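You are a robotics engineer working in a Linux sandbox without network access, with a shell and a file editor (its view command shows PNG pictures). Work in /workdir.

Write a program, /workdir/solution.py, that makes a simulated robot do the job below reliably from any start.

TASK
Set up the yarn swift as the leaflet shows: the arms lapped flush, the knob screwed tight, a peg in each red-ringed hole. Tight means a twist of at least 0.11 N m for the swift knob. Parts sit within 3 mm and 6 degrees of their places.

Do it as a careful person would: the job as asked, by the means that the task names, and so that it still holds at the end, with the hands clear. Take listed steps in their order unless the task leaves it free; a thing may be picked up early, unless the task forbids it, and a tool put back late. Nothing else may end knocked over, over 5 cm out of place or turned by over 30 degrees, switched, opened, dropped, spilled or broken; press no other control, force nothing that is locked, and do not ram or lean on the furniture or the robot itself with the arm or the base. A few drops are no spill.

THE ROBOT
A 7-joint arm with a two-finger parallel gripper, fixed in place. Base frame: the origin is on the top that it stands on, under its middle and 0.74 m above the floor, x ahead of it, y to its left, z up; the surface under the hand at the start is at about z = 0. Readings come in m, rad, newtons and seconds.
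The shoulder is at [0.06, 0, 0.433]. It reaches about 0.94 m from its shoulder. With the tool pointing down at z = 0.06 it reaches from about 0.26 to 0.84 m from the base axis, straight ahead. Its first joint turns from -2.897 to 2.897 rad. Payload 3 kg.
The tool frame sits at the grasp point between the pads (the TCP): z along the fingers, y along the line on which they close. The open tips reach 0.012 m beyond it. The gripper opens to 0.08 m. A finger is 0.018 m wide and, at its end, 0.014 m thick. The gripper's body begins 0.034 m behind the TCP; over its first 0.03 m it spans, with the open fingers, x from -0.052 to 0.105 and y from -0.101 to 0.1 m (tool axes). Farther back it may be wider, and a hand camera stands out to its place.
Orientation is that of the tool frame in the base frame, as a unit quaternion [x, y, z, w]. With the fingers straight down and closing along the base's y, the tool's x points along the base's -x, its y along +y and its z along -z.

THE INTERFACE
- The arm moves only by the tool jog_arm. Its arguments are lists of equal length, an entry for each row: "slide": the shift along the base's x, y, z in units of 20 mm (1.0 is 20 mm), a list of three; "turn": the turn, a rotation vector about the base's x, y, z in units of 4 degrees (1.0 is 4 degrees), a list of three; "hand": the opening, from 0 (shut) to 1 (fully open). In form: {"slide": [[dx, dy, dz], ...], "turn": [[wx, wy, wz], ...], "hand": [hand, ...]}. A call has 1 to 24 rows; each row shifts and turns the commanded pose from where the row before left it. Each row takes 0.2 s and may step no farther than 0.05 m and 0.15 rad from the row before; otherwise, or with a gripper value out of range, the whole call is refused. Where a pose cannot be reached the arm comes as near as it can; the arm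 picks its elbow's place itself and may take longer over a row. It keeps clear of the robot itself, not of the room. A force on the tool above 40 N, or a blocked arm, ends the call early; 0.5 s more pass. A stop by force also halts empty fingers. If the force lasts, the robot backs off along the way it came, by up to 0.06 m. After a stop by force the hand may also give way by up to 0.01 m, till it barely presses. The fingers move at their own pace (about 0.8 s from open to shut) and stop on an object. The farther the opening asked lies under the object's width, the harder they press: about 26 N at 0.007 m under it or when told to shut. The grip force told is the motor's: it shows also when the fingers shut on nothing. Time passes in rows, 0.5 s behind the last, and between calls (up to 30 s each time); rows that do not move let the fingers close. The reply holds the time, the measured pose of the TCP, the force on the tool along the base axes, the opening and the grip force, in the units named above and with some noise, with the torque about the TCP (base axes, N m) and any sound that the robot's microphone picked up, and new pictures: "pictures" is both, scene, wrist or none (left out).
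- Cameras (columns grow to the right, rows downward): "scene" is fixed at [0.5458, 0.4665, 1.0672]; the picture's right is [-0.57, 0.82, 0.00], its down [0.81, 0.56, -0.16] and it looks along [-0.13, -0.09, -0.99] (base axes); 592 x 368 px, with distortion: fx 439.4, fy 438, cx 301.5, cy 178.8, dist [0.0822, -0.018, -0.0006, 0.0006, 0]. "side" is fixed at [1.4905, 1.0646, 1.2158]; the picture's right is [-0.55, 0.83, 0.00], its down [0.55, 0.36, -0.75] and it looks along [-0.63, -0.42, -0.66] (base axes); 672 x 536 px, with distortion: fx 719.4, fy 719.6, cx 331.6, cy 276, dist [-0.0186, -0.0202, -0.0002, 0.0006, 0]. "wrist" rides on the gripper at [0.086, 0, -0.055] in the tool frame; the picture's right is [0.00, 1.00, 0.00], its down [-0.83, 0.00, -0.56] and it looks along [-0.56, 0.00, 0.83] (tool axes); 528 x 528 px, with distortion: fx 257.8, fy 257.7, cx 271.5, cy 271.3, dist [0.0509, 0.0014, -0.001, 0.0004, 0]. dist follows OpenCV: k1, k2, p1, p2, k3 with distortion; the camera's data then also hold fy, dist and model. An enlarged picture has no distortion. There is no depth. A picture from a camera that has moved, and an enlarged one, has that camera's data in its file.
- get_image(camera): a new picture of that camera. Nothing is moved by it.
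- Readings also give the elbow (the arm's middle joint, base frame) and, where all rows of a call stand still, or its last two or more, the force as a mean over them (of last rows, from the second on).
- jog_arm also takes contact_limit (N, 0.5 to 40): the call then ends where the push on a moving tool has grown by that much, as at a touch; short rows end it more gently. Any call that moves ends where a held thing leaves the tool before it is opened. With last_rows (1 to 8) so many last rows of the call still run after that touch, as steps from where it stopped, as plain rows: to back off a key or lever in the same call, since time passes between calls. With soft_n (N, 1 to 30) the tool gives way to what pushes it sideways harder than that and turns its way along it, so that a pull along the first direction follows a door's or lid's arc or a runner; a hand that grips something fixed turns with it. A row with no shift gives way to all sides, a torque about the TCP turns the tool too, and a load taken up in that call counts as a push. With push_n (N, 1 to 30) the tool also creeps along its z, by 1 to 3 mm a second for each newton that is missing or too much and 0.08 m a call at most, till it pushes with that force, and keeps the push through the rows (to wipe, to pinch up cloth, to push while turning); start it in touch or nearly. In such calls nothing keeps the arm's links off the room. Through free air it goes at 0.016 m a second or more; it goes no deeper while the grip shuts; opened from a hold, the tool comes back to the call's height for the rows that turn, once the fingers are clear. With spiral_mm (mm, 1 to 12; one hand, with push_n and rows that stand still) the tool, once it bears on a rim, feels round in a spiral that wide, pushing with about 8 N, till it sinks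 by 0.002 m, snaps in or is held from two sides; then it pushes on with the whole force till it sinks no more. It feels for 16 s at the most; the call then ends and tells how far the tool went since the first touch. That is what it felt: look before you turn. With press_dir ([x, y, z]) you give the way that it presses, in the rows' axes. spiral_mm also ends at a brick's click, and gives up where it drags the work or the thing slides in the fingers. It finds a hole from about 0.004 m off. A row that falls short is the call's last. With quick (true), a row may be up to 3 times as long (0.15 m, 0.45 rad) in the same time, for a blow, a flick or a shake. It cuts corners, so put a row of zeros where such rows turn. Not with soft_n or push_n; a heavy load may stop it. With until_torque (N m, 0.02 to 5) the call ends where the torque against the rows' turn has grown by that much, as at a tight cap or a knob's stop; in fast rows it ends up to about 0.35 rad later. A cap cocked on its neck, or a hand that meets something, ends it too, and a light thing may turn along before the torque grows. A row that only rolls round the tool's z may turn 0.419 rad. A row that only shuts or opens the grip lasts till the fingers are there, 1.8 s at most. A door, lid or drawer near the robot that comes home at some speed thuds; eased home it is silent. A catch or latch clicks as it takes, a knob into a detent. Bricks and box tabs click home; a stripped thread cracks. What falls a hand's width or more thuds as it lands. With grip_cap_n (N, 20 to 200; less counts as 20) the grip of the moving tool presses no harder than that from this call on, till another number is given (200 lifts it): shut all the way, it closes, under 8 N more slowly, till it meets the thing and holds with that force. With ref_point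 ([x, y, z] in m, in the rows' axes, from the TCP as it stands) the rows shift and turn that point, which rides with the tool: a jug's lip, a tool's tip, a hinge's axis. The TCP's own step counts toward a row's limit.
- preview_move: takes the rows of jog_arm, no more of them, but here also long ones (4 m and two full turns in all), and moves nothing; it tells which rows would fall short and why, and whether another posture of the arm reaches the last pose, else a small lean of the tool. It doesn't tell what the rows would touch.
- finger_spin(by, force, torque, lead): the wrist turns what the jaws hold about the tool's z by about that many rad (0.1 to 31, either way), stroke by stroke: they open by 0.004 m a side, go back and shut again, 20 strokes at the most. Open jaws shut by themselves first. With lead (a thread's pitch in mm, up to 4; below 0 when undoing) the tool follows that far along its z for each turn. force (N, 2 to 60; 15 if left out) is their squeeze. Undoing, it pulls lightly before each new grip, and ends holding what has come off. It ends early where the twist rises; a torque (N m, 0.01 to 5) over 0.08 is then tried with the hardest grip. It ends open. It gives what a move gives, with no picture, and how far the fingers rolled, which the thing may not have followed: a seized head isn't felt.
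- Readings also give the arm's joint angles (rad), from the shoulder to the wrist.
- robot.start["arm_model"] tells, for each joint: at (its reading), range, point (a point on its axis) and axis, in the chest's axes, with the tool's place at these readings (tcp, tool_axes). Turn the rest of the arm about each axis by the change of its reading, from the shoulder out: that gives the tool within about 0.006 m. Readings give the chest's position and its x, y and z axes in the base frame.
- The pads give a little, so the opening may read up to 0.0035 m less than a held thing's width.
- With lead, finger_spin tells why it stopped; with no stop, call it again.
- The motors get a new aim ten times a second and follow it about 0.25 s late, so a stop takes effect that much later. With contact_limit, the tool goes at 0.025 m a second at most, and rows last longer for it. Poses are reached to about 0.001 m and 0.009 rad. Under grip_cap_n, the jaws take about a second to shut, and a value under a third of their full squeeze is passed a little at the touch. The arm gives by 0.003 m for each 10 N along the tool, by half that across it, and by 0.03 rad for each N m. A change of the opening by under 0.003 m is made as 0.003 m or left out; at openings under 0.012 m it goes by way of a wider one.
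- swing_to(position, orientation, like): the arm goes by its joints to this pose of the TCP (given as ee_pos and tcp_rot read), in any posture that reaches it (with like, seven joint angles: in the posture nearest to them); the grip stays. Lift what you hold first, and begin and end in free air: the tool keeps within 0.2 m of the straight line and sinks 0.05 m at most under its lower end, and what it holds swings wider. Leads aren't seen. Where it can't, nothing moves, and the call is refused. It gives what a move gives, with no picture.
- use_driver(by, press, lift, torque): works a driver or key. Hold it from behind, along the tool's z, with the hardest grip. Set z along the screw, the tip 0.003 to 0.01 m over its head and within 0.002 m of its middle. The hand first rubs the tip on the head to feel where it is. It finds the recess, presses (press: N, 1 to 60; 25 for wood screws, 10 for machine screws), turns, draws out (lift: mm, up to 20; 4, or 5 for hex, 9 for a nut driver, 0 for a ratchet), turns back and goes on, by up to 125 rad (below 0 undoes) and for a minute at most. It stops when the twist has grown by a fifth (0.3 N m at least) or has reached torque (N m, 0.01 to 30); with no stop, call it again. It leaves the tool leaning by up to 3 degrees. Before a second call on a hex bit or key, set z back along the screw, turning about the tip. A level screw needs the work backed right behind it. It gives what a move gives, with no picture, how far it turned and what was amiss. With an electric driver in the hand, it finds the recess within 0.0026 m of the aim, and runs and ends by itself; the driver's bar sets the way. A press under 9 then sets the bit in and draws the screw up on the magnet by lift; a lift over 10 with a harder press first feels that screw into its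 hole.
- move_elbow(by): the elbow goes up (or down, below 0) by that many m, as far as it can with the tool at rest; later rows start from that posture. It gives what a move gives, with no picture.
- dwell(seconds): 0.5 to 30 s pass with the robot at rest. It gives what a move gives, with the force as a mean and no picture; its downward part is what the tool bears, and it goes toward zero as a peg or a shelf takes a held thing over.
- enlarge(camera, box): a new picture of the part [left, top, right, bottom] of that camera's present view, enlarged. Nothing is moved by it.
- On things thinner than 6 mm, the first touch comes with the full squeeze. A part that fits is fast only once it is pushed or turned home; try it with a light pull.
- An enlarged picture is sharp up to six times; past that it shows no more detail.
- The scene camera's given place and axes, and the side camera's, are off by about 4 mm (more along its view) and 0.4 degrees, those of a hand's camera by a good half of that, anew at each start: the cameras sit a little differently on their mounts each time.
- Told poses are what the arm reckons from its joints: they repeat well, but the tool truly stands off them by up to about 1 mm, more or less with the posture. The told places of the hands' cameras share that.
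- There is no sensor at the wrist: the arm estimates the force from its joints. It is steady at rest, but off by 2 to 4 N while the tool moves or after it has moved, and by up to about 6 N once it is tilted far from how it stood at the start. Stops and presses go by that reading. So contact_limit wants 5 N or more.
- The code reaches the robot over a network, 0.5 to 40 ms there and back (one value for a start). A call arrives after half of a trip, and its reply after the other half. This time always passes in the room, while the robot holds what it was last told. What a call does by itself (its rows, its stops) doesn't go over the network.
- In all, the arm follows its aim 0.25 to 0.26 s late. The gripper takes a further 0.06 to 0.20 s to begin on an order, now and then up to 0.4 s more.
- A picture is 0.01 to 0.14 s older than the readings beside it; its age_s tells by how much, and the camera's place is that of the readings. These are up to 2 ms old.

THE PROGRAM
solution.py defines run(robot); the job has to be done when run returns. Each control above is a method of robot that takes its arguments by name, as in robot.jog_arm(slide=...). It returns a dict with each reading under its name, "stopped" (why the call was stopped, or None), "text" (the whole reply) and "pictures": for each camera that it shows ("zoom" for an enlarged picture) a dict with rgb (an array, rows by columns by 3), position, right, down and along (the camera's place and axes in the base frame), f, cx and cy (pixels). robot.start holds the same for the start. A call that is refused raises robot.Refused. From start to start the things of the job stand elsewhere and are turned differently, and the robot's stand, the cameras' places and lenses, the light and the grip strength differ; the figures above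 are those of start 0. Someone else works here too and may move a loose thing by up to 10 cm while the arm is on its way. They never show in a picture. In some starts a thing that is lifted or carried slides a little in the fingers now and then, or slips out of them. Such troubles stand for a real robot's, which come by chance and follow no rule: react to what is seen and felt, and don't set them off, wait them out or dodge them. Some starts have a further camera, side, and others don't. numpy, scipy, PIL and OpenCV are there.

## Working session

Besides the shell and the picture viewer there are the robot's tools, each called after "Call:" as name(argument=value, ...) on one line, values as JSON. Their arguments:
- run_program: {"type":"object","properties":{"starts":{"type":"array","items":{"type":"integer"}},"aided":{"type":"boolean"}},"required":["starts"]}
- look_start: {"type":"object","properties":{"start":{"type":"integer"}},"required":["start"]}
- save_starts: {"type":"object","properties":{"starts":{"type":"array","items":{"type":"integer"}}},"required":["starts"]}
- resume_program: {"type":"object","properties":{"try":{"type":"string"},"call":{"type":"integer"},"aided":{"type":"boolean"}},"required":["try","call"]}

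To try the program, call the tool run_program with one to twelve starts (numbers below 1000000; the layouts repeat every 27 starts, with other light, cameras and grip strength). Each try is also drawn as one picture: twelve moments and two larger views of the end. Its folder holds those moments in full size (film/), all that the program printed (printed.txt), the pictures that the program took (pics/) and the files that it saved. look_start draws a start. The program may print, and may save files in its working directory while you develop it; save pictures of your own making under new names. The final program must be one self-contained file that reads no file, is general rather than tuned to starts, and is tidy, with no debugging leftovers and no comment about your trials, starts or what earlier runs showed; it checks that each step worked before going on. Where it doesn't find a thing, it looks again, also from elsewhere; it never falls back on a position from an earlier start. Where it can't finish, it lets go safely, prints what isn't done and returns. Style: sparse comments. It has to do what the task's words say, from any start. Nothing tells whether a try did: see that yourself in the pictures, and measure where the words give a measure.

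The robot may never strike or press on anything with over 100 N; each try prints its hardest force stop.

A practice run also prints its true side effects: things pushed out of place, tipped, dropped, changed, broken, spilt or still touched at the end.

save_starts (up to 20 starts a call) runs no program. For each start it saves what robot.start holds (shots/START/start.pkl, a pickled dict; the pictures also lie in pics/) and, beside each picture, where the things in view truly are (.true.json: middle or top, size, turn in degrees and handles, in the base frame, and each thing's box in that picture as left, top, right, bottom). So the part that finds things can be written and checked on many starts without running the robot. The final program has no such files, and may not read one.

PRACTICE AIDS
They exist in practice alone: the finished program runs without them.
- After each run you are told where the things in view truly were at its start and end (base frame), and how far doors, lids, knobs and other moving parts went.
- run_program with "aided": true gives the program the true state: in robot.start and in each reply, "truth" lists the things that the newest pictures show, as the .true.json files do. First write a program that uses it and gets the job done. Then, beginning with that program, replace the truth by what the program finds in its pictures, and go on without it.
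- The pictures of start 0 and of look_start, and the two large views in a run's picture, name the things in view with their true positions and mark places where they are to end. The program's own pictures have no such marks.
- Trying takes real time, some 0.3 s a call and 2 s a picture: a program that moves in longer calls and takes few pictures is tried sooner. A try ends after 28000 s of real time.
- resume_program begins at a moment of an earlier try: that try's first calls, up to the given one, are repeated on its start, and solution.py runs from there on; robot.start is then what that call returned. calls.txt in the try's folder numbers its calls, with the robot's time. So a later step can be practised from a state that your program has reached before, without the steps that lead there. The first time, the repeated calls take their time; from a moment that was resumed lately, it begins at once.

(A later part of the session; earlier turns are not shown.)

```bash
cd /workdir; sed -n 460,930p solution.py
```

```text
def spin(axes, angles):
    return turn(axes * np.asarray(angles)[..., None])


def tool_axes(poses):
    poses = np.asarray(poses)
    return spin(UP, poses[..., 3]) @ np.diag([-1.0, 1.0, -1.0]) @ spin(np.array([0.0, 1.0, 0.0]), poses[..., 4])


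def tool_frame(pose):
    return Frame(pose[:3], tool_axes(pose))


def azimuth(poses):
    return bearing(poses[..., :3] - SHOULDER)


def poses_of(points, yaws, tilts):
    """Poses with each yaw counted the way that the wrist can turn."""
    poses = np.zeros(np.shape(yaws) + (5,))
    poses[..., :3], poses[..., 4] = points, tilts
    poses[..., 3] = azimuth(poses) + np.pi / 4 + wrap(yaws - azimuth(poses) - np.pi / 4)
    return poses


def raised(poses, height):
    return poses + np.r_[UP * height, 0, 0]


def within_reach(poses):
    """The poses, moved in or out so far that the elbow is neither folded nor stretched."""
    poses = np.array(poses)
    along, outward = tool_axes(poses)[..., 2], spin(UP, azimuth(poses))[..., 0]
    flange = poses[..., :3] - 0.207 * along - SHOULDER
    aside = flange - along * (flange * along).sum(-1, keepdims=True)
    wrist = flange - 0.088 * aside / length(aside)[..., None]
    radius = length(wrist * FLAT)
    least, most = (np.sqrt(np.maximum(span ** 2 - wrist[..., 2] ** 2, 0.14 ** 2)) for span in (0.245, 0.712))
    poses[..., :3] += outward * (np.clip(radius, least, most) - radius)[..., None]
    return poses


def shaft(poses):
    """The way up from each pose: straight till the fingers are clear, then as the arm's reach allows."""
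    straight = np.clip(poses[..., 2:3], 0.03, 0.045)
    way = {height: raised(poses, height) for height in np.arange(7) * 0.015}
    return np.array([pose + ramp(height, straight, 0.09) * (within_reach(pose) - pose) for height, pose in way.items()])


def glide(start, goal, bulge=None):
    """Poses along a straight way or, with a bulge, along an arc round the base."""
    swing = azimuth(goal) - azimuth(start)
    count = 2 + int(max(length(goal[:3] - start[:3]) / 0.02, abs(goal[3] - start[3]) / 0.12, abs(swing) / 0.05))
    share = np.linspace(0, 1, count)
    poses = np.linspace(start, goal, count)
    if bulge is not None:
        radii = np.linspace(*(length((pose[:3] - SHOULDER) * FLAT) for pose in (start, goal)), count)
        radii += bulge * np.sin(np.pi * share)
        poses[:, :2] = (SHOULDER + radii[:, None] * spin(UP, azimuth(start) + share * swing)[..., 0])[:, :2]
    poses[:, 3] += azimuth(poses) - azimuth(start) - share * swing
    poses[1:-1] = within_reach(poses)[1:-1]
    return poses


def finger_boxes(opening):
    """Corner pairs of the fingers' boxes, in the tool's axes."""
    gap = opening / 2
    return [np.sort(np.array(box) * [1, side, 1], axis=0) for side in (1, -1)
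            for box in (((-0.009, gap, -0.008), (0.009, gap + 0.014, 0.012)),
                        ((-0.011, gap + 0.005, -0.02), (0.011, gap + 0.021, -0.008)),
                        ((-0.011, gap + 0.008, -0.034), (0.011, gap + 0.027, -0.02)))]


HAND_BOXES = [np.array(box) for box in (((-0.024, -0.102, -0.06), (0.024, 0.102, -0.034)),
                                        ((-0.032, -0.104, -0.126), (0.032, 0.104, -0.06)),
                                        ((-0.053, -0.017, -0.09), (0.0, 0.017, -0.048)),
                                        ((0.0, -0.015, -0.1), (0.114, 0.015, -0.051)),
                                        ((-0.045, -0.09, -0.165), (0.045, 0.09, -0.1)))]
PALM = block((-0.02, 0.016), (-0.1, 0.1), (-0.045, -0.034))
STAND = np.vstack([block((-0.19, 0.15), (-0.13, 0.21), (0.07, 0.1), 0.03),
                   block((-0.16, -0.1), (0.13, 0.19), (0.1, 0.7), 0.06)])
BASE = lathe((0.09, 0.13), (0.085, 0.16), (0.075, 0.19), (0.065, 0.22), at=SHOULDER[0])[::3]
BALL = Rotation.random(80, 0).apply(UP)


class Chain:
    """The arm's kinematics, for many postures at once."""

    def __init__(self, start):
        model, chest = start['arm_model'], Frame(start['chest position'], np.transpose(start['chest axes']))
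        self.at, self.range = np.array(model['at']), np.array(model['range'])
        self.points, self.axes = chest(model['point']), np.array(model['axis']) @ chest.R.T
        self.axes /= length(self.axes)[:, None]
        self.tool = chest @ Frame(model['tcp'], np.transpose(model['tool_axes']))

    def forward(self, q):
        R, p = np.tile(np.eye(3), (len(q), 1, 1)), np.zeros((len(q), 3))
        points, axes = [], []
        for k in range(7):
            points.append(R @ self.points[k] + p)
            axes.append(R @ self.axes[k])
            R = R @ spin(self.axes[k], q[:, k] - self.at[k])
            p = points[-1] - R @ self.points[k]
        return np.stack(points, 1), np.stack(axes, 1), R @ self.tool.p + p, R @ self.tool.R

    def solve(self, poses):
        """Elbow-up joint angles for the poses, and how far they stay from the joints' ends."""
        around = azimuth(poses)
        q = np.tile([0.0, 0.5, 0.0, 1.9, 0.0, 0.7, 0.0], (len(poses), 1))
        q[:, 0], q[:, 6] = around, around - poses[:, 3]
        wanted, ease = tool_axes(poses), np.array([1, 1, 0.15, 1, 1, 1, 1])
        for _ in range(9):
            points, axes, p, R = self.forward(q)
            error = np.hstack([poses[:, :3] - p, 0.3 * Rotation.from_matrix(wanted @ R.transpose(0, 2, 1)).as_rotvec()])
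            slope = np.concatenate([np.cross(axes, p[:, None] - points), 0.3 * axes], 2) * ease[:, None]
            step = ease * np.linalg.solve(slope @ slope.transpose(0, 2, 1) + 1e-4 * np.eye(7), slope @ error[..., None])[..., 0]
            q += step / np.maximum(1, abs(step).max(1, keepdims=True) / 0.6)
        spare = np.minimum(q - self.range[:, 0], self.range[:, 1] - q).min(1)
        return q, np.where(length(error) < 0.001, np.minimum(spare, q[:, 3] - 0.55), -1)

    def limbs(self, q):
        """The links as (from, to, radius), from the wrist to the base."""
        points, axes, p, R = self.forward(q)
        shoulder, elbow, wrist = points[:, 1], points[:, 3], points[:, 4]
        forearm = wrist - 0.384 * axes[:, 4]
        bulge = wrist + 0.075 * axes[:, 5]
        return [(p - 0.17 * R[..., 2], p - 0.25 * R[..., 2], 0.055), (p - 0.207 * R[..., 2], wrist, 0.06),
                (bulge, (forearm + wrist) / 2, 0.06), (forearm, wrist, 0.06),
                (elbow - 0.05 * axes[:, 3], elbow + 0.05 * axes[:, 3], 0.075),
                (shoulder, points[:, 2], 0.08), (shoulder - 0.3 * UP, shoulder, 0.125)]


def camera_of(picture):
    axes = np.transpose([picture['right'], picture['down'], picture['along']])
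    return Frame(picture['position'], Rotation.from_matrix(axes).as_matrix())


class Hand:
    """Moves the arm and the gripper, and takes the pictures."""

    def __init__(self, robot):
        self.robot, self.state, self.chain = robot, robot.start, Chain(robot.start)
        self.asked, self.width, self.resting = min(self.opening, 0.08), 0.0, True
        self.lens = robot.start['pictures']['wrist']
        self.tool = Frame(robot.start['ee_pos'], self.chain.tool.R)
        self.mount = self.tool.inverse() @ camera_of(self.lens)
        self.wrist_shift, self.scene_shift, self.tones = Frame(), np.zeros(3), []

    @property
    def opening(self):
        return self.state['opening']

    @property
    def pose(self):
        axes = Rotation.from_quat(self.state['tcp_rot']).as_matrix()
        point = np.array(self.state['ee_pos'])
        rough = azimuth(point) - self.state['joint angles'][6]
        return np.r_[point, rough + wrap(bearing(axes[:, 1]) - np.pi / 2 - rough), np.arcsin(axes[2, 0])]

    def note(self, reply, touch=False):
        """Take in the readings after a move. Returns whether a touch ended it."""
        self.state, self.resting = reply, False
        if self.width and self.opening < self.width - 0.004:
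            self.width = 0.0
            raise Mishap('a part slipped out of the fingers')
        if reply['stopped'] and not touch:
            raise Mishap(f'the arm was stopped: {reply["stopped"]}')
        return bool(reply['stopped'])

    def jog(self, poses, **options):
        """One row to each pose. Returns whether a touch ended the call."""
        points = np.vstack([self.state['ee_pos'], poses[:, :3]])
        axes = Rotation.concatenate([Rotation.from_quat(self.state['tcp_rot']), Rotation.from_matrix(tool_axes(poses))])
        reply = self.robot.jog_arm(slide=(np.diff(points, axis=0) / 0.02).tolist(),
                                   turn=((axes[1:] * axes[:-1].inv()).as_rotvec(degrees=True) / 4).tolist(),
                                   hand=[self.asked / 0.08] * len(poses), **options)
        return self.note(reply, 'contact_limit' in options)

    def swing_to(self, tool, joints):
        """Go by the joints. Returns whether the robot found a way."""
        try:
            self.note(self.robot.swing_to(position=tool.p.tolist(), like=joints.tolist(),
                                          orientation=Rotation.from_matrix(tool.R).as_quat().tolist()))
        except self.robot.Refused:
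            return False
        return True

    def swing(self, leg):
        """Cross free air by the joints, in short stretches; this keeps the elbow up."""
        stops = leg[np.linspace(0, len(leg) - 1, 2 + len(leg) // 7).round().astype(int)[1:]]
        for pose, joints in zip(stops, self.chain.solve(stops)[0]):
            if not self.swing_to(tool_frame(pose), joints):
                self.unflip()
                self.follow([pose])

    def unflip(self):
        """Near the base the wrist can fold over the wrong way; lead it back in short swings, rising."""
        joints = self.state['joint angles']
        if abs(joints[4]) > 1.3 and joints[5] < -0.1:
            way = np.linspace(joints, self.chain.solve(within_reach(raised(self.pose, 0.3))[None])[0][0], 12)[1:]
            for joints, point, axes in zip(way, *self.chain.forward(way)[2:]):
                self.swing_to(Frame(point, axes), joints)

    def follow(self, *legs, step=0.03, **options):
        """Go along the legs, each a list of poses. Returns whether a touch ended the move."""
        rows = [self.pose]
        for leg in legs:
            leg = np.vstack([rows[-1], leg])
            moves = np.diff(leg, axis=0)
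            clock = np.r_[0, np.cumsum(np.maximum(length(moves[:, :3]) / step, length(moves[:, 3:]) / 0.12))]
            ticks = np.linspace(0, clock[-1], int(clock[-1]) + 2)[1:]
            rows += [*np.column_stack([np.interp(ticks, clock, column) for column in leg.T]), leg[-1]]
        rows = np.array(rows[1:] + rows[-1:])
        for first in range(0, len(rows), 24):
            if first and length(self.pose[:3] - rows[first - 1, :3]) > 0.015:
                raise Mishap('the arm could not follow its way')
            if self.jog(rows[first:first + 24], **options):
                return True
        return False

    def move(self, goal, step=0.03, within=0.002):
        for _ in range(3):
            self.follow([goal], step=step)
            if length((self.pose - goal) * [1, 1, 1, 0.1, 0.1]) < within:
                return
        if length(self.pose[:3] - goal[:3]) > 0.003:
            raise Mishap('a pose is out of reach')

    def feel(self, way, force):
        """Creep along the way. Returns whether something stopped the hand before its end."""
        return self.follow(way, step=0.004, contact_limit=force)

    def rise(self):
        self.follow(shaft(self.pose)[1:], step=0.015)

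    def grip(self, opening):
        self.asked, self.width = opening, 0.0
        for _ in range(2):
            self.jog(np.tile(self.pose, (3, 1)))

    def rest(self):
        if not self.resting:
            self.note(self.robot.dwell(seconds=0.5))
            self.resting = True

    def wrist_view(self, picture):
        self.tool = Frame(self.state['ee_pos'], camera_of(picture).R @ self.mount.R.T)
        if len(self.tones) < 6:
            self.tones.append(table_tone(picture['rgb']))
        view = View(picture, self.tool @ self.mount @ self.wrist_shift, np.median(self.tones, axis=0))
        for body in [PALM] + [block(*box.T) for box in finger_boxes(self.opening)]:
            view.hide(self.tool(body))
        return view

    def look(self):
        self.rest()
        return self.wrist_view(self.robot.get_image(camera='wrist')['pictures']['wrist'])

    def zoom(self, point, radius):
        """An enlarged wrist picture of what lies within the radius of a point."""
        self.rest()
        local = (tool_frame(self.pose) @ self.mount @ self.wrist_shift).inverse()(point)
        size, depth = len(self.lens['rgb']), max(local[2], 0.02)
        half = int(np.clip(self.lens['f'] * radius / depth, 44, size / 2 - 1))
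        middle = local[:2] / depth * self.lens['f'] + [self.lens['cx'], self.lens['cy']]
        x, y = np.clip(middle, half, size - half - 1).astype(int).tolist()
        reply = self.robot.enlarge(camera='wrist', box=[x - half, y - half, x + half, y + half])
        return self.wrist_view(reply['pictures']['zoom'])

    def hide_robot(self, view, joints):
        joints = np.array([joints])
        for start, end, radius in self.chain.limbs(joints):
            view.hide(np.vstack([start + BALL * (radius + 0.015), end + BALL * (radius + 0.015)]))
        tool = Frame(*(part[0] for part in self.chain.forward(joints)[2:]))
        for box in HAND_BOXES + finger_boxes(0.08):
            view.hide(tool(block(*box.T)))
        view.hide(STAND[STAND[:, 2] <= 0.1])

    def overview(self):
        picture = self.robot.get_image(camera='scene')['pictures']['scene']
        view = View(picture, Frame(self.scene_shift) @ camera_of(picture), table_tone(picture['rgb']))
        self.hide_robot(view, self.state['joint angles'])
        return view


# ---------------------------------------------------------------- planning

BLOCKED = 1000.0
TILTS = (0.0, 0.1, -0.1, 0.2, -0.2, 0.3, -0.3, 0.4, -0.4, 0.5, -0.5, 0.6, 0.7, 0.85)
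AROUND = np.arange(36) * np.pi / 18


def crowding(gap):
    return 10 * np.exp(-np.maximum(gap, -0.01) / 0.007) + BLOCKED * (gap < 0.001)


def outside(points, box):
    return length(points - np.clip(points, *box))


def fan(point, yaws, tilts):
    return poses_of(point, *(angles.ravel() for angles in np.meshgrid(yaws, tilts)))


def grasps(kind, frame, tilts=TILTS):
    """The poses that take a part between the pads, with the fingertips clear of what it rests on."""
    axis = frame.R[:, 0 if kind.offset else 2]
    poses = fan(frame(kind.middle), AROUND if abs(axis[2]) > 0.99 else bearing(axis) + np.array([0, np.pi]), tilts)
    poses[:, :3] += kind.offset * np.outer(np.cos(poses[:, 3] - bearing(axis)), axis)
    cos, sin = np.cos(poses[:, 4]), abs(np.sin(poses[:, 4]))
    lowest = frame(kind.bulk)[:, 2].min() + 0.012 * cos + 0.009 * sin + 0.0016
    poses[:, :3] -= tool_axes(poses)[..., 2] * np.maximum(0.0053, (lowest - poses[:, 2]) / cos)[:, None]
    return poses


def presses(kind, frame, opening):
    """The poses that set a fingertip on top of a part: both when shut, else either one."""
    centre, body = frame(kind.centre), frame(kind.bulk)
    top = body[length((body - centre) * FLAT) < 0.025, 2].max()
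    poses = fan(centre * FLAT + UP * top, AROUND[::2], TILTS)
    axes = tool_axes(poses)
    poses[:, :3] += 0.009 * np.sign(poses[:, 4:]) * axes[..., 0] - 0.012 * axes[..., 2]
    aside = np.pad((opening / 2 + 0.007) * axes[..., 1], ((0, 0), (0, 2)))
    return np.vstack([poses + aside, poses - aside]) if opening else poses


def upright_tilt(held):
    """The tool's tilt at which the held part is upright."""
    return np.arctan2(held.R[0, 2], -held.R[2, 2])


def gripped(kind, pose, frame):
    """How a part lies in the fingers after a grasp; the pads square it up."""
    held = tool_frame(pose).inverse() @ frame
    axes = tool_axes([0, 0, 0, 0, upright_tilt(held)]).T
    return Frame(held(kind.middle) * [1, 0, 1] - axes @ kind.middle, axes)


def placings(kind, held, seat):
    """The poses that set the held part upright on its seat."""
    yaws = bearing(seat.R[:, 0]) + AROUND[::18 if kind.offset else 2]
    return poses_of(seat.p - tool_axes(poses_of(seat.p, yaws, upright_tilt(held))) @ held.p, yaws, upright_tilt(held))


def somersault(frame):
    """The way that takes an arm by its end, swings it under the hand and lays it back turned over."""
    arc = np.linspace(0, np.pi / 2, 10)
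    along = np.r_[[-0.17] * 4, 0.17 - 0.43 * (1 - np.sin(arc[1:]))]
    height = np.r_[0.0165, 0.2, 0.41, 0.41, 0.36 * np.cos(arc[1:]) + 0.009 * np.sin(arc[1:]) + 0.007]
    tilts = np.r_[[0.85] * 3, -1.0 * ramp(arc, np.pi / 2, np.pi / 4)]
    points = frame.p * FLAT + np.outer(along, frame.R[:, 0] * FLAT) + np.outer(height, UP)
    way = poses_of(points, np.full(len(points), bearing(-frame.R[:, 0])), tilts)
    way[:, 3] = way[0, 3]
    return way


class Bench:
    """Where things are on the table, and how much room they leave the robot."""

    def __init__(self, chain):
        self.chain, self.at, self.fixtures = chain, {}, {'stand': (STAND, 0.005), 'base': (BASE, 0.0)}
        self.failed = []

    def supposing(self, places):
        bench = copy(self)
        bench.at = {**self.at, **places}
        return bench

    def obstacles(self, skip=()):
        """Point clouds by name, each with the margin that it needs."""
        parts = {name: (frame(KINDS[name].bulk), 0.0) for name, frame in self.at.items()}
        return {name: obstacle for name, obstacle in {**self.fixtures, **parts}.items() if name not in skip}

    def gap(self, points):
        return np.min([cKDTree(cloud).query(points)[0] - margin for cloud, margin in self.obstacles().values()], axis=0)

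    def clearances(self, name, frames, skip=()):
        """How near a part would come to the other things in each of these frames."""
        obstacles = self.obstacles([name, *skip]).values()
        points = np.vstack([cloud for cloud, _ in obstacles])
        margins = np.concatenate([np.full(len(cloud), margin) for cloud, margin in obstacles])
        return np.array([(outside(frame.inverse()(points), KINDS[name].box) - margins).min() for frame in frames])

    def cost(self, poses, opening, touch=(), load=()):
        """For each pose, how near it comes to obstacles, the table and the joints' ends.

        load lists what rides with the tool, as (frame, box); it and the fingers may touch the
        parts named in touch.
        """
        joints, spare = self.chain.solve(poses)
        total = 4 * np.exp(-np.maximum(spare, 0) / 0.06) + BLOCKED * (spare < 0.02)
        axes, limbs = tool_axes(poses), self.chain.limbs(joints)[:5]
        palm = [(Frame(), box) for box in HAND_BOXES]
        whole = palm + [(Frame(), box) for box in finger_boxes(opening)] + list(load)
        corners = np.vstack([frame(block(*box.T)) for frame, box in whole])
        total += BLOCKED * (poses[:, 2] + (axes[:, 2] @ corners.T).min(1) < -0.005)
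        total += crowding(poses[:, 2] + (axes[:, 2] @ corners[:8 * len(palm)].T).min(1))
        for name, (cloud, margin) in self.obstacles().items():
            gap = np.ones(len(poses))
            near = np.flatnonzero((cKDTree(cloud).query(poses[:, :3])[0] < 0.26) & (total < BLOCKED))
            local = (cloud - poses[near, None, :3]) @ axes[near]
            for frame, box in palm if name in touch else whole:
                gap[near] = np.minimum(gap[near], outside(frame.inverse()(local), box).min(1))
            tall = cloud[cloud[:, 2] > 0.095]
            for start, end, radius in limbs if len(tall) and name != 'base' else ():
                span, offset = (end - start)[:, None], tall - start[:, None]
                share = np.clip((offset * span).sum(2) / (span ** 2).sum(2), 0, 1)
                gap = np.minimum(gap, length(offset - share[..., None] * span).min(1) - radius)
            total += crowding(gap - margin)
        return total

    def approach_costs(self, poses, opening, touch=(), load=()):
        """The cost of coming down to each pose from above; it is higher near poses that have failed."""
        costs = self.cost(poses, opening, touch, load) + 12 * abs(poses[:, 4])
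        costs += sum(15 * np.exp(-length((poses - pose) * [50, 50, 50, 1, 1]) ** 2) for pose in self.failed)
        for stage in shaft(poses)[1:]:
            free = costs < BLOCKED
            if free.any():
                above = self.cost(stage[free], opening, touch, load)
                costs[free] += np.where(above < BLOCKED, above / 3, above) + 30 * length((stage - poses)[free, :2])
        return costs

    def grasp_costs(self, name, tilts=TILTS):
        """The cost of each grasp, counting what is in the part's way when it is lifted."""
        kind, frame = KINDS[name], self.at[name]
        poses, on_edge = grasps(kind, frame, tilts), name in ARMS and abs(frame.R[2, 2]) < 0.7
        costs = self.approach_costs(poses, kind.opening, [name]) + BLOCKED * on_edge
        free = costs < BLOCKED
        for stage in shaft(poses[free])[2:] if free.any() else ():
            lifts, which = np.unique(np.round((stage - poses[free])[:, :3] * 200) / 200, axis=0, return_inverse=True)
            gaps = self.clearances(name, [Frame(lift) @ frame for lift in lifts],
                                   ['stand'] + ['foot'] * bool(frame.p[2] > 0.035))
            costs[free] += np.where(gaps > 0.001, crowding(gaps) / 5, BLOCKED)[which.ravel()]
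        return costs

    def press_costs(self, name, opening=0.0):
        return self.approach_costs(presses(KINDS[name], self.at[name], opening), opening, [name])

    def placing_costs(self, name, held, seat):
        kind = KINDS[name]
        poses = placings(kind, held, seat)
        if abs(poses[0, 4]) > 1:
            return np.full(len(poses), BLOCKED)
        return self.approach_costs(poses, kind.opening, [name, 'foot', 'ring', *ARMS], [(held, kind.box)])

    def route(self, start, goal, opening, load, sagged):
        """The legs of the way to the goal: up, across and down, no higher than needed."""
        swing, best = abs(azimuth(goal) - azimuth(start)), (np.inf, None)
        bulges = [None] * bool(swing < 1.5) + [0.0, 0.1, -0.1] * bool(swing > 0.3)
        for height in (0.0, 0.11, 0.14, 0.17, 0.21, 0.26, 0.32, 0.4):
            climbs = np.maximum(height - np.array([start[2], goal[2]]), 0)
            first, second = (within_reach(raised(pose, climb)) for pose, climb in zip((start, goal), climbs))
            up, down = glide(start, first), glide(second, goal)
            for extra, bulge in enumerate(bulges):
                total = (100 if load else 30) * climbs.min() + 2 * (height < max(start[2], goal[2]) - 0.03) + extra
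                if total < best[0]:
                    across = glide(first, second, bulge)
                    costs = self.cost(across, opening, load=load + sagged)
                    if costs.max() < BLOCKED:
                        total += costs.sum() + self.cost(np.vstack([up, down]), opening, load=load).sum()
                        best = min(best, (total, (up, across, down)), key=lambda route: route[0])
        if best[1] is None:
            raise Trouble('there is no free way for the arm')
        return best[1]


# ---------------------------------------------------------------- finding things

MIDDLE, HIGH = np.array([0.4, 0.0, 0.0]), 0.42
PARKS = poses_of(SHOULDER * FLAT + UP * HIGH + 0.4 * spin(UP, np.linspace(-1.5, 1.5, 7))[..., 0],
```

```bash
cd /workdir; sed -n 930,1352p solution.py
```

```text
PARKS = poses_of(SHOULDER * FLAT + UP * HIGH + 0.4 * spin(UP, np.linspace(-1.5, 1.5, 7))[..., 0],
                 np.linspace(-1.5, 1.5, 7), 0.0)
ON_TABLE = np.array([0.02, 0.02, 0, 0, 0, 0.2])
LEAFLETS, LOOSE = ('leaflet', 'second leaflet'), (*ARMS, 'ring', 'knob')


class Scout:
    """Moves about the table and keeps track of the parts."""

    def __init__(self, robot):
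        self.hand = Hand(robot)
        self.bench = Bench(self.hand.chain)
        self.at = self.bench.at
        self.holding, self.held, self.built = None, None, ['foot']
        self.racked, self.room, self.arms_told_apart = list(PEGS), None, False

    @property
    def load(self):
        return [(self.held, KINDS[self.holding].box)] if self.holding else []

    def travel(self, goal):
        """Go to a pose in free air, leaving room for the held part to slide or sag on the way."""
        sag = Frame((0, 0, 0.01), turn([0, -0.2 * (self.holding in ARMS), 0]))
        sagged = [(sag @ held, box) for held, box in self.load]
        self.hand.unflip()
        up, across, down = self.bench.route(self.hand.pose, goal, max(self.hand.opening, self.hand.asked), self.load, sagged)
        if len(across) > 4:
            self.hand.follow(up)
            self.hand.swing(across)
            self.hand.follow(down)
        else:
            self.hand.follow(up, across, down)
        if length((self.hand.pose - goal)[:4]) > 0.004:
            self.hand.move(goal)

    def hide_others(self, view, skip, level=0.0):
        """Hide what may stand in front of something that lies at this level."""
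        bodies = [frame(KINDS[name].bulk) for name, frame in self.at.items() if name not in skip]
        if self.holding:
            bodies.append((self.hand.tool @ self.held)(KINDS[self.holding].bulk))
        for body in bodies:
            if body[:, 2].max() > level + 0.003:
                view.hide(body if body[:, 2].min() > level - 0.003 else body[body[:, 2] > level + 0.003],
                          int(np.clip(0.002 * view.zoom(body), 2, 30)))
        return view

    def sightings(self, view, name, patterns, least, middle=MIDDLE, half=0.9):
        """The places in a view that look like a part, the likeliest first."""
        self.hide_others(view, [name] + self.racked * (name == 'rack') + ['foot', 'rack'] * (name in ('ring', 'knob', *PEGS)))
        for leaflet in LEAFLETS & self.bench.fixtures.keys():
            view.hide(self.bench.fixtures[leaflet][0])
        return [frame for pattern in patterns for score, frame in search(view, pattern, middle, half) if score > least]

    def slot(self, peg):
        return self.at['rack'] @ Frame((RACK_SLOTS[PEGS.index(peg)], 0, RACK_SEAT))

    def put(self, name, frame):
        self.at[name] = frame
        if name == 'rack':
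            self.at.update({peg: self.slot(peg) for peg in self.racked})

    def clear_overview(self):
        """The scene camera's view, with what the robot hides filled in from other postures."""
        view = self.hand.overview()
        joints, masks = self.hand.chain.solve(PARKS)[0], []
        for posture in joints:
            blank = copy(view)
            blank.seen = view.whole
            self.hand.hide_robot(blank, posture)
            masks.append(blank.seen)
        for _ in range(2):
            gains = np.array([np.mean(mask * (1 - view.seen)) for mask in masks])
            if gains.max() < 0.004:
                break
            detour = abs(azimuth(PARKS) - azimuth(self.hand.pose))
            self.travel(PARKS[np.argmax(gains - 0.001 * detour)])
            other = self.hand.overview()
            fresh = other.seen > view.seen
            view.rgb[fresh], view.seen[fresh] = other.rgb[fresh], 1
        return view

    def survey(self):
        """Note what the scene camera shows. Returns its view."""
        self.hand.follow([within_reach(raised(self.hand.pose, max(HIGH - self.hand.pose[2], 0)))])
        view = self.clear_overview()
        self.note_leaflets(view)
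        for name in ('foot', 'rack', *LOOSE):
            for frame in self.sightings(view, name, KINDS[name].patterns[:1], 0.45 if name in ARMS else 0.72)[:1]:
                self.put(name, frame)
        return view

    def note_leaflets(self, view):
        """Note where leaflets stand; their print tells them from a pale floor."""
        def printed(frame):
            sheet = cv2.erode(view.cover(frame(LEAFLET.solids[0][1])) * view.seen, np.ones((9, 9)))
            return ramp((view.colour('ink') * sheet).sum() / (1 + sheet.sum()), 0.03, 0.09)

        for name, least in zip(LEAFLETS, (0.18, 0.3)):
            places = search(view, LEAFLET_PATTERN, MIDDLE, 0.95, 0.01)
            score, place = max(((score * printed(frame), frame) for score, frame in places), key=lambda sighting: sighting[0])
            if score > least:
                frame = best_fit(fit([view], LEAFLET, place @ Frame((along, 0, 0)), [0.02, 0.02, 0, 0, 0, 0.1], 0.025)
                                 for along in (0, -0.035, 0.035, -0.07, 0.07))[0]
                self.bench.fixtures[name] = frame(LEAFLET_BULK), 0.012
                view.hide(frame(LEAFLET.solids[0][1]))

    def note_clutter(self, view):
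        """Anything else of wood that stands on the table counts as an obstacle."""
        count, cell = 95, 0.01
        table = cv2.erode(np.uint8(ground_plan(view, view.colour('table'), MIDDLE, count, cell) > 0.5), np.ones((3, 3)))
        _, patches, sizes, _ = cv2.connectedComponentsWithStats(cv2.morphologyEx(table, cv2.MORPH_CLOSE, np.ones((9, 9))))
        largest = np.uint8(patches == 1 + np.argmax(sizes[1:, 4]))
        top = cv2.fillConvexPoly(0 * table, cv2.convexHull(cv2.findNonZero(largest)), 1)
        wood = ground_plan(view, view.colour('dark wood'), MIDDLE, count, cell, 0.02) > 0.5
        things = cv2.connectedComponents(np.uint8(wood))[1]
        wood &= (np.bincount(things.ravel(), top.ravel())[things] > 4) & (cv2.dilate(top, np.ones((21, 21))) > 0)
        points = MIDDLE + np.c_[(np.argwhere(wood) - count) * cell, np.zeros(wood.sum())]
        points = points[self.bench.gap(points) > 0.03]
        if len(points):
            self.bench.fixtures['clutter'] = np.vstack([points[::2] + UP * z for z in (0.02, 0.06, 0.095)]), 0.008

    def hover(self, point, height, swing=0.0):
        """Go above a point (beside it, with an arm in the hand), turning by about `swing` either way."""
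        for level in np.arange(height, HIGH + 0.08, 0.07):
            poses = poses_of(point * FLAT + UP * level, AROUND[::3], 0.0)
            poses[:, :3] += 0.13 * (self.holding in ARMS) * tool_axes(poses)[..., 1]
            poses = within_reach(poses)
            costs = self.bench.cost(poses, 0.08, load=self.load)
            costs += (0.3 + swing) * abs(abs(poses[:, 3] - self.hand.pose[3]) - swing)
            if costs.min() < BLOCKED:
                return self.travel(poses[np.argmin(costs)])

    def lookouts(self, last):
        """Views from more and more places, each with the square that is worth searching in it."""
        if last:
            self.hover(last.p, 0.3)
            yield self.hand.look(), last.p, 0.25
        yield self.clear_overview(), MIDDLE, 0.9
        if last:
            self.spin_cross(lambda bench, angle: BLOCKED * max(0.5 - abs(angle), 0))
            self.hover(last.p, 0.3, 2.0)
            yield self.hand.look(), last.p, 0.25
        for radius, angle in [(0.45, a) for a in np.linspace(-1.5, 1.5, 6)] + [(0.7, a) for a in np.linspace(1.4, -1.4, 7)]:
            point = SHOULDER * FLAT + radius * heading(angle)
            self.hover(point, HIGH)
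            yield self.hand.look(), point, 0.4

    def find(self, name):
        """Look for a part that is not where it was thought to be, and tell how it lies."""
        kind, last = KINDS[name], self.at.get(name)
        known = [frame.p for frame in self.at.values()]
        self.at.pop(name, None)
        self.racked = [peg for peg in self.racked if peg != name]
        if name in PEGS and self.identify(name, self.trace_peg(last(kind.centre))):
            return None
        for view, middle, half in self.lookouts(last):
            places = self.sightings(view, name, kind.patterns, 0.5, middle, half)
            for place in [place for place in places if not known or length(known - place.p).min() < 0.4][:3]:
                if not kind.width:
                    return self.put(name, place)
                if self.identify(name, self.trace_peg(place.p) if name in PEGS else kind.rests(place)):
                    return None
        raise Trouble(f'the {name} is nowhere to be seen')

    def trace_peg(self, point):
        """The frames, head or tenon first, of a stray rod near a point that looks blue from three sides."""
        def blueness(points):
            return sum(sample(field, view.project(points.reshape(len(points), -1, 3))) for view, field in fields)

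        fields = []
        for swing in (0.0, 1.5, 3.0):
            self.hover(point, 0.24, swing)
            view = self.hide_others(self.hand.look(), [name for name in self.at if name not in PEGS])
            blue = np.uint8(view.colour('blue') * view.seen > 0.5)
            other = self.hide_others(view, ['foot', 'rack']).seen * (1 - blue)
            fields.append((view, np.minimum(cv2.distanceTransform(blue, cv2.DIST_L2, 3), 6) - 4 * other))
        space = point * FLAT + grid(*[np.arange(-30, 30) * 0.004] * 2, np.arange(2, 32) * 0.004)
        centres = space[np.argsort(-blueness(space.reshape(60, -1, 3)).ravel())[:400]]
        axes = Rotation.random(600, 0).as_matrix()
        rods = centres[:, None, None] + axes[:, None, :, 2] * np.linspace(-0.036, 0.042, 7)[:, None]
        scores = blueness(rods).reshape(rods.shape[:3]).mean(2) - 99 * (rods[..., 2].min(2) < 0.002)
        k, turned = np.unravel_index(np.argmax(scores), scores.shape)
        frame, centre = Frame(centres[k], axes[turned]), KINDS[PEGS[0]].centre
        return [frame @ Frame(UP * along, turn([0, pitch, 0])) @ Frame(-centre)
                for along, pitch in product((0, 0.007, -0.007, 0.014, -0.014, 0.021, -0.021), (0, np.pi)) if scores.max() > 4]

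    def close_up(self, name, frame):
        centre = frame(KINDS[name].centre)
        return self.hide_others(self.hand.zoom(centre, KINDS[name].radius + 0.03), [name], max(centre[2], 0.024))

    def identify(self, name, guesses):
        """Tell from two sides which guess of a part's frame is right. Returns whether any is."""
        def score(frame):
            return np.mean([view.match(kind.shape, frame, 0.0006) for view in views])

        if not guesses:
            return False
        kind, views = KINDS[name], []
        centre = guesses[0](kind.centre)
        for swing in (0.0, 2.0):
            self.hover(centre, centre[2] + 0.15, swing)
            views.append(self.close_up(name, guesses[0]))
        levels = [fit(views, kind.shape, guess, ON_TABLE, 0.015)[0] for guess in guesses]
        level = max(levels, key=score)
        leaning = max((fit(views, kind.shape, frame, [0.01] * 3 + [0.15] * 3, 0.006)[0] for frame in guesses + levels),
                      key=score)
        frame = leaning if score(leaning) > score(level) + 0.1 * (name not in PEGS) else level
        lowest = frame(kind.bulk)[:, 2].min()
        if score(frame) > 0.6:
            self.at[name] = Frame(-UP * lowest * (lowest < 0.002)) @ frame
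        return score(frame) > 0.6

    def inspect(self, name):
        self.hover(self.at[name](KINDS[name].centre), 0.17)
        if not self.locate(name):
            self.find(name)

    def calibrate(self):
        """Find how the hand camera sits on its mount, from several looks at the foot."""
        for _ in range(3):
            foot = self.at['foot']
            yaws = azimuth(foot.p) + np.linspace(-1.7, 3.2, 13)
            low = within_reach(poses_of(foot.p + UP * 0.115, yaws, 0.0))
            costs = self.bench.cost(low, 0.08, ['foot'])
            first = np.argmin(costs[:-8] + costs[4:-4] + costs[8:])
            order = [first, first + 4, first + 8][::1 if self.hand.pose[3] < low[first + 4, 3] else -1]
            views = []
            for k, lift in zip(np.repeat(order, 2), (0.13, 0, 0, 0.13, 0.13, 0)):
                self.travel(within_reach(raised(low[k], lift)))
                views.append(self.hide_others(self.hand.look(), ['foot']))
            frame, quality, shift = fit(views, FOOT, foot, ON_TABLE, 0.025, camera_slack=[0.003] * 3 + [0.005] * 3)
            if quality > 0.6:
                self.hand.wrist_shift = shift
                self.at['foot'] = frame
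                return
            self.find('foot')
        raise Trouble('the foot cannot be measured')

    def measure_rack(self):
        for swing in (0.0, 1.0, 2.0):
            self.hover(self.at['rack'].p, 0.21, swing)
            if self.locate_rack(self.at['rack'].p, 0.11):
                return
            self.find('rack')
        raise Trouble('the rack cannot be measured')

    def find_missing(self, *names):
        for name in names:
            if name not in self.at:
                self.find(name)

    def take_bearings(self):
        """Survey the table; the foot and the rack, measured from near by, then correct the rest."""
        view = self.survey()
        self.find_missing('foot', 'rack')
        rough = dict(self.at)
        self.calibrate()
        self.measure_rack()
        offsets = [self.at[name].p - rough[name].p for name in ('foot', 'rack')]
        offset = np.mean([offset for offset in offsets if length(offset) < 0.02] or [np.zeros(3)], axis=0)
        self.hand.scene_shift, view.camera = offset, Frame(offset) @ view.camera
        self.at.update({name: Frame(offset) @ frame for name, frame in self.at.items() if name in LOOSE})
        self.bench.fixtures.update({name: (cloud + offset, margin)
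                                    for name, (cloud, margin) in self.bench.fixtures.items() if name in LEAFLETS})
        self.find_missing(*LOOSE)
        self.at.update(zip(ARMS, sorted((self.at[arm] for arm in ARMS), key=lambda arm: length(arm.p - self.at['foot'].p))))
        self.note_clutter(view)
        self.room = Delaunay(np.vstack([frame(KINDS[name].bulk) for name, frame in self.at.items()])[:, :2])

    def locate(self, name):
        """Measure a loose part from just above it. Returns whether it is there."""
        kind, guess = KINDS[name], self.at[name]
        if name in self.racked:
            return self.locate_rack(guess.p, 0.075)
        if name in ARMS and abs(guess.R[2, 2]) > 0.7 and length((guess.p - self.at['foot'].p) * FLAT) > 0.01:
            return self.locate_arm(name)
        view = self.close_up(name, guess)
        frame, quality, _ = best_fit(fit([view], kind.shape, guess, ON_TABLE, reach) for reach in (0.004, 0.015))
        if quality > 0.55:
            self.at[name] = frame
        return quality > 0.55

    def hidden(self, name):
        """Whether other parts cover most of this one in the hand camera's view."""
        view = self.close_up(name, self.at[name])
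        return sample(view.seen, view.project(self.at[name](KINDS[name].bulk))[None]).mean() < 0.3

    def locate_arm(self, name):
        """Measure an arm and see which way its notch faces; the first one seen tells the two apart."""
        shape, hub, rough = KINDS[name].shape, HUBS[name], self.at[name]
        level = rough(ARM_BULK)[:, 2].min()
        wide = self.hide_others(self.hand.look(), [name], level)
        rough = best_fit(fit([wide], shape, rough @ upright((0, 0, 0), yaw), [0.01, 0.02, 0, 0, 0, 0.1], 0.015, rough.R)
                         for yaw in (0, 0.1, -0.1, 0.2, -0.2))[0]
        close = self.hand.zoom(rough(KINDS[name].centre) + UP * 0.005, 0.03)
        self.hide_others(close, [name], rough.p[2] + 0.009 * rough.R[2, 2])
        if sample(close.seen, close.project(rough(grid([-NOTCH, 0, NOTCH], [0], [0.009])))[None]).min() < 1:
            return False
        for guess in (rough, rough @ OVERTURNED):
            starts = [guess @ Frame((along, 0, 0)) for along in np.linspace(-0.015, 0.015, 21)]
            starts.sort(key=lambda start: -close.match(hub, start, 0.001))
            frame = max((fit([wide, close], shape, start, [0.005, 0.002, 0, 0, 0, 0.02], 0.002, guess.R)[0]
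                         for start in starts[:2]), key=lambda frame: close.match(hub, frame))
            if close.match(hub, frame) > 0.6:
                self.at[name] = frame
                if frame.R[2, 2] < 0 and not self.arms_told_apart:
                    self.at.update(zip(ARMS, (self.at[ARMS[1]], frame @ OVERTURNED)))
                self.arms_told_apart = True
                return True
        return False

    def locate_rack(self, point, radius):
        shape = Shape([(colour, points + [x, 0, RACK_SEAT]) for peg, x in zip(PEGS, RACK_SLOTS) if peg in self.racked
                       for colour, points in SEATED_PEG.solids])
        view = self.hide_others(self.hand.zoom(point * FLAT + UP * 0.07, radius), ['rack', *self.racked], 0.03)
        slack = [0.01, 0.01, 0, 0, 0, 0.05 * (len(self.racked) > 1)]
        rack, quality, _ = best_fit(fit([view], shape, self.at['rack'] @ Frame(shift), slack, 0.008)
                                    for shift in grid([0, -0.008, 0.008], [0, -0.008, 0.008], [0]))
        if quality > 0.5:
            self.put('rack', rack)
        return quality > 0.5

    def measure_held(self):
        """How the part lies in the fingers now; it can slide and pivot between the pads."""
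        kind, peg = KINDS[self.holding], self.holding in PEGS
        part = tool_frame(self.hand.pose) @ self.held
        views = [self.hand.zoom(part(UP * z), 0.035) for z in ((0.02, 0.08) if peg else kind.middle[2:])]
        if self.holding in ARMS:
            views.append(self.hand.look())
        tool, best = self.hand.tool, (0, self.held)
        pitches = np.arange(-8, 6) * 0.15 if self.holding in ARMS else np.arange(-3, 4) * 0.1
        sinks = np.arange(7 if peg else 3) * 0.005
        for sink, pitch in sorted(product(sinks, pitches), key=lambda slide: slide[0] + 0.03 * abs(slide[1])):
            guess = Frame(-UP * sink) @ tool @ Frame(R=turn([0, pitch, 0])) @ self.held
            frame = fit(views, kind.shape, guess, [0.003, 0.0007, 0.003, 0.004, 0.06, 0.006], 0.005, tool.R)[0]
            quality, held = np.mean([view.match(kind.shape, frame) for view in views]), tool.inverse() @ frame
            slide = length((held(kind.middle) - self.held(kind.middle)) * [1, 1, 0.4]) * (self.holding not in ARMS)
            if quality > 0.55 and quality - 20 * slide > best[0]:
                best = quality - 20 * slide, held
            if quality > 0.85:
                break
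        self.held = best[1]
        return best[0] > 0

    def measure_foot(self):
        view = self.hide_others(self.hand.look(), ['foot'])
        frame, quality, _ = fit([view], FOOT, self.at['foot'], ON_TABLE, 0.012)
        if quality > 0.5:
            self.move_swift(frame.p)
        return quality > 0.5

    def move_swift(self, point):
        offset = Frame(point - self.at['foot'].p)
        self.at.update({name: offset @ self.at[name] for name in self.built})

    def measure_cross(self, name, focus=None, turns=(0,)):
        """Measure how a mounted arm has turned and dipped on the spindle."""
        old = self.at[name]
        views = [self.hand.look()]
        if focus is not None:
            views.append(self.hand.zoom(old(focus), 0.04))
        for view in views:
            self.hide_others(view, [name], CROSS_TOP - 0.005)
        frame, quality, _ = best_fit(fit(views, KINDS[name].shape, old @ upright((0, 0, 0), yaw),
                                         [0.0007, 0.0007, 0.0007, 0.03, 0.05, 0.1], 0.012, old.R) for yaw in turns)
        if quality > 0.55:
            change = frame @ old.inverse()
            self.at.update({part: change @ self.at[part] for part in self.built if part in ARMS + PEGS})
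        return quality > 0.55

    def find_swift(self):
        """Look for the foot and what is on it again, after it has been shifted or spun."""
        for _ in range(3):
            self.hover(self.at['foot'].p, 0.26)
            if self.measure_foot():
                if 'lower arm' not in self.built or self.measure_cross('lower arm', turns=np.arange(-8, 9) * 0.1):
                    return
            places = {name: self.at.pop(name) for name in self.built}
            self.at['foot'] = places['foot']
            self.find('foot')
            point = self.at['foot'].p
            self.at.update(places)
            self.move_swift(point)
        raise Trouble('the swift cannot be measured')

    def spin_cross(self, effort):
        """Spin the cross by one of its arms, where that lowers effort(bench, angle) enough."""
        def spun(angle):
            change = upright(hub, angle) @ Frame(-hub)
            return self.bench.supposing({part: change @ self.at[part] for part in parts})

        def carried(angle):
            return np.c_[upright(hub, angle)(handles[:, :3] - hub), handles[:, 3] + angle, handles[:, 4]]

        parts = [part for part in self.built if part in ARMS + PEGS and part in self.at]
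        if not parts:
            return
        hub = self.at['foot'].p
        handles = np.vstack([fan(self.at[arm]((x, 0, 0.0145)), bearing(self.at[arm].R[:, 0]) + AROUND[::18], TILTS[:5])
                             for arm in parts if arm in ARMS for x in (-0.07, 0.07)])
        costs, best = self.bench.approach_costs(handles, 0.036, ARMS), (effort(self.bench, 0) - 100, 0, None)
        for sense in (1, -1):
            totals = costs.copy()
            for angle in sense * AROUND[1:19]:
                bench = spun(angle)
                totals += bench.cost(carried(angle), 0.036, ARMS) / 5
                if min(bench.clearances(arm, [bench.at[arm]], self.built)[0] for arm in parts if arm in ARMS) < 0.008:
                    break
                if totals.min() < 100 and totals.min() + 10 * abs(angle) < best[0] - 30:
                    total = effort(bench, angle) + totals.min() + 10 * abs(angle)
                    best = min(best, (total, angle, np.argmin(totals)), key=lambda plan: plan[0])
        _, angle, choice = best
        if angle:
            self.hand.asked = 0.036
            self.travel(shaft(handles[choice])[-1])
            if not self.hand.feel(shaft(handles[choice])[::-1], 10):
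                self.hand.feel([carried(step)[choice] for step in np.linspace(0, angle, 18)], 15)
                self.at.update(spun(self.hand.pose[3] - handles[choice, 3]).at)
            self.hand.rise()
            self.find_swift()


# ---------------------------------------------------------------- handling
```

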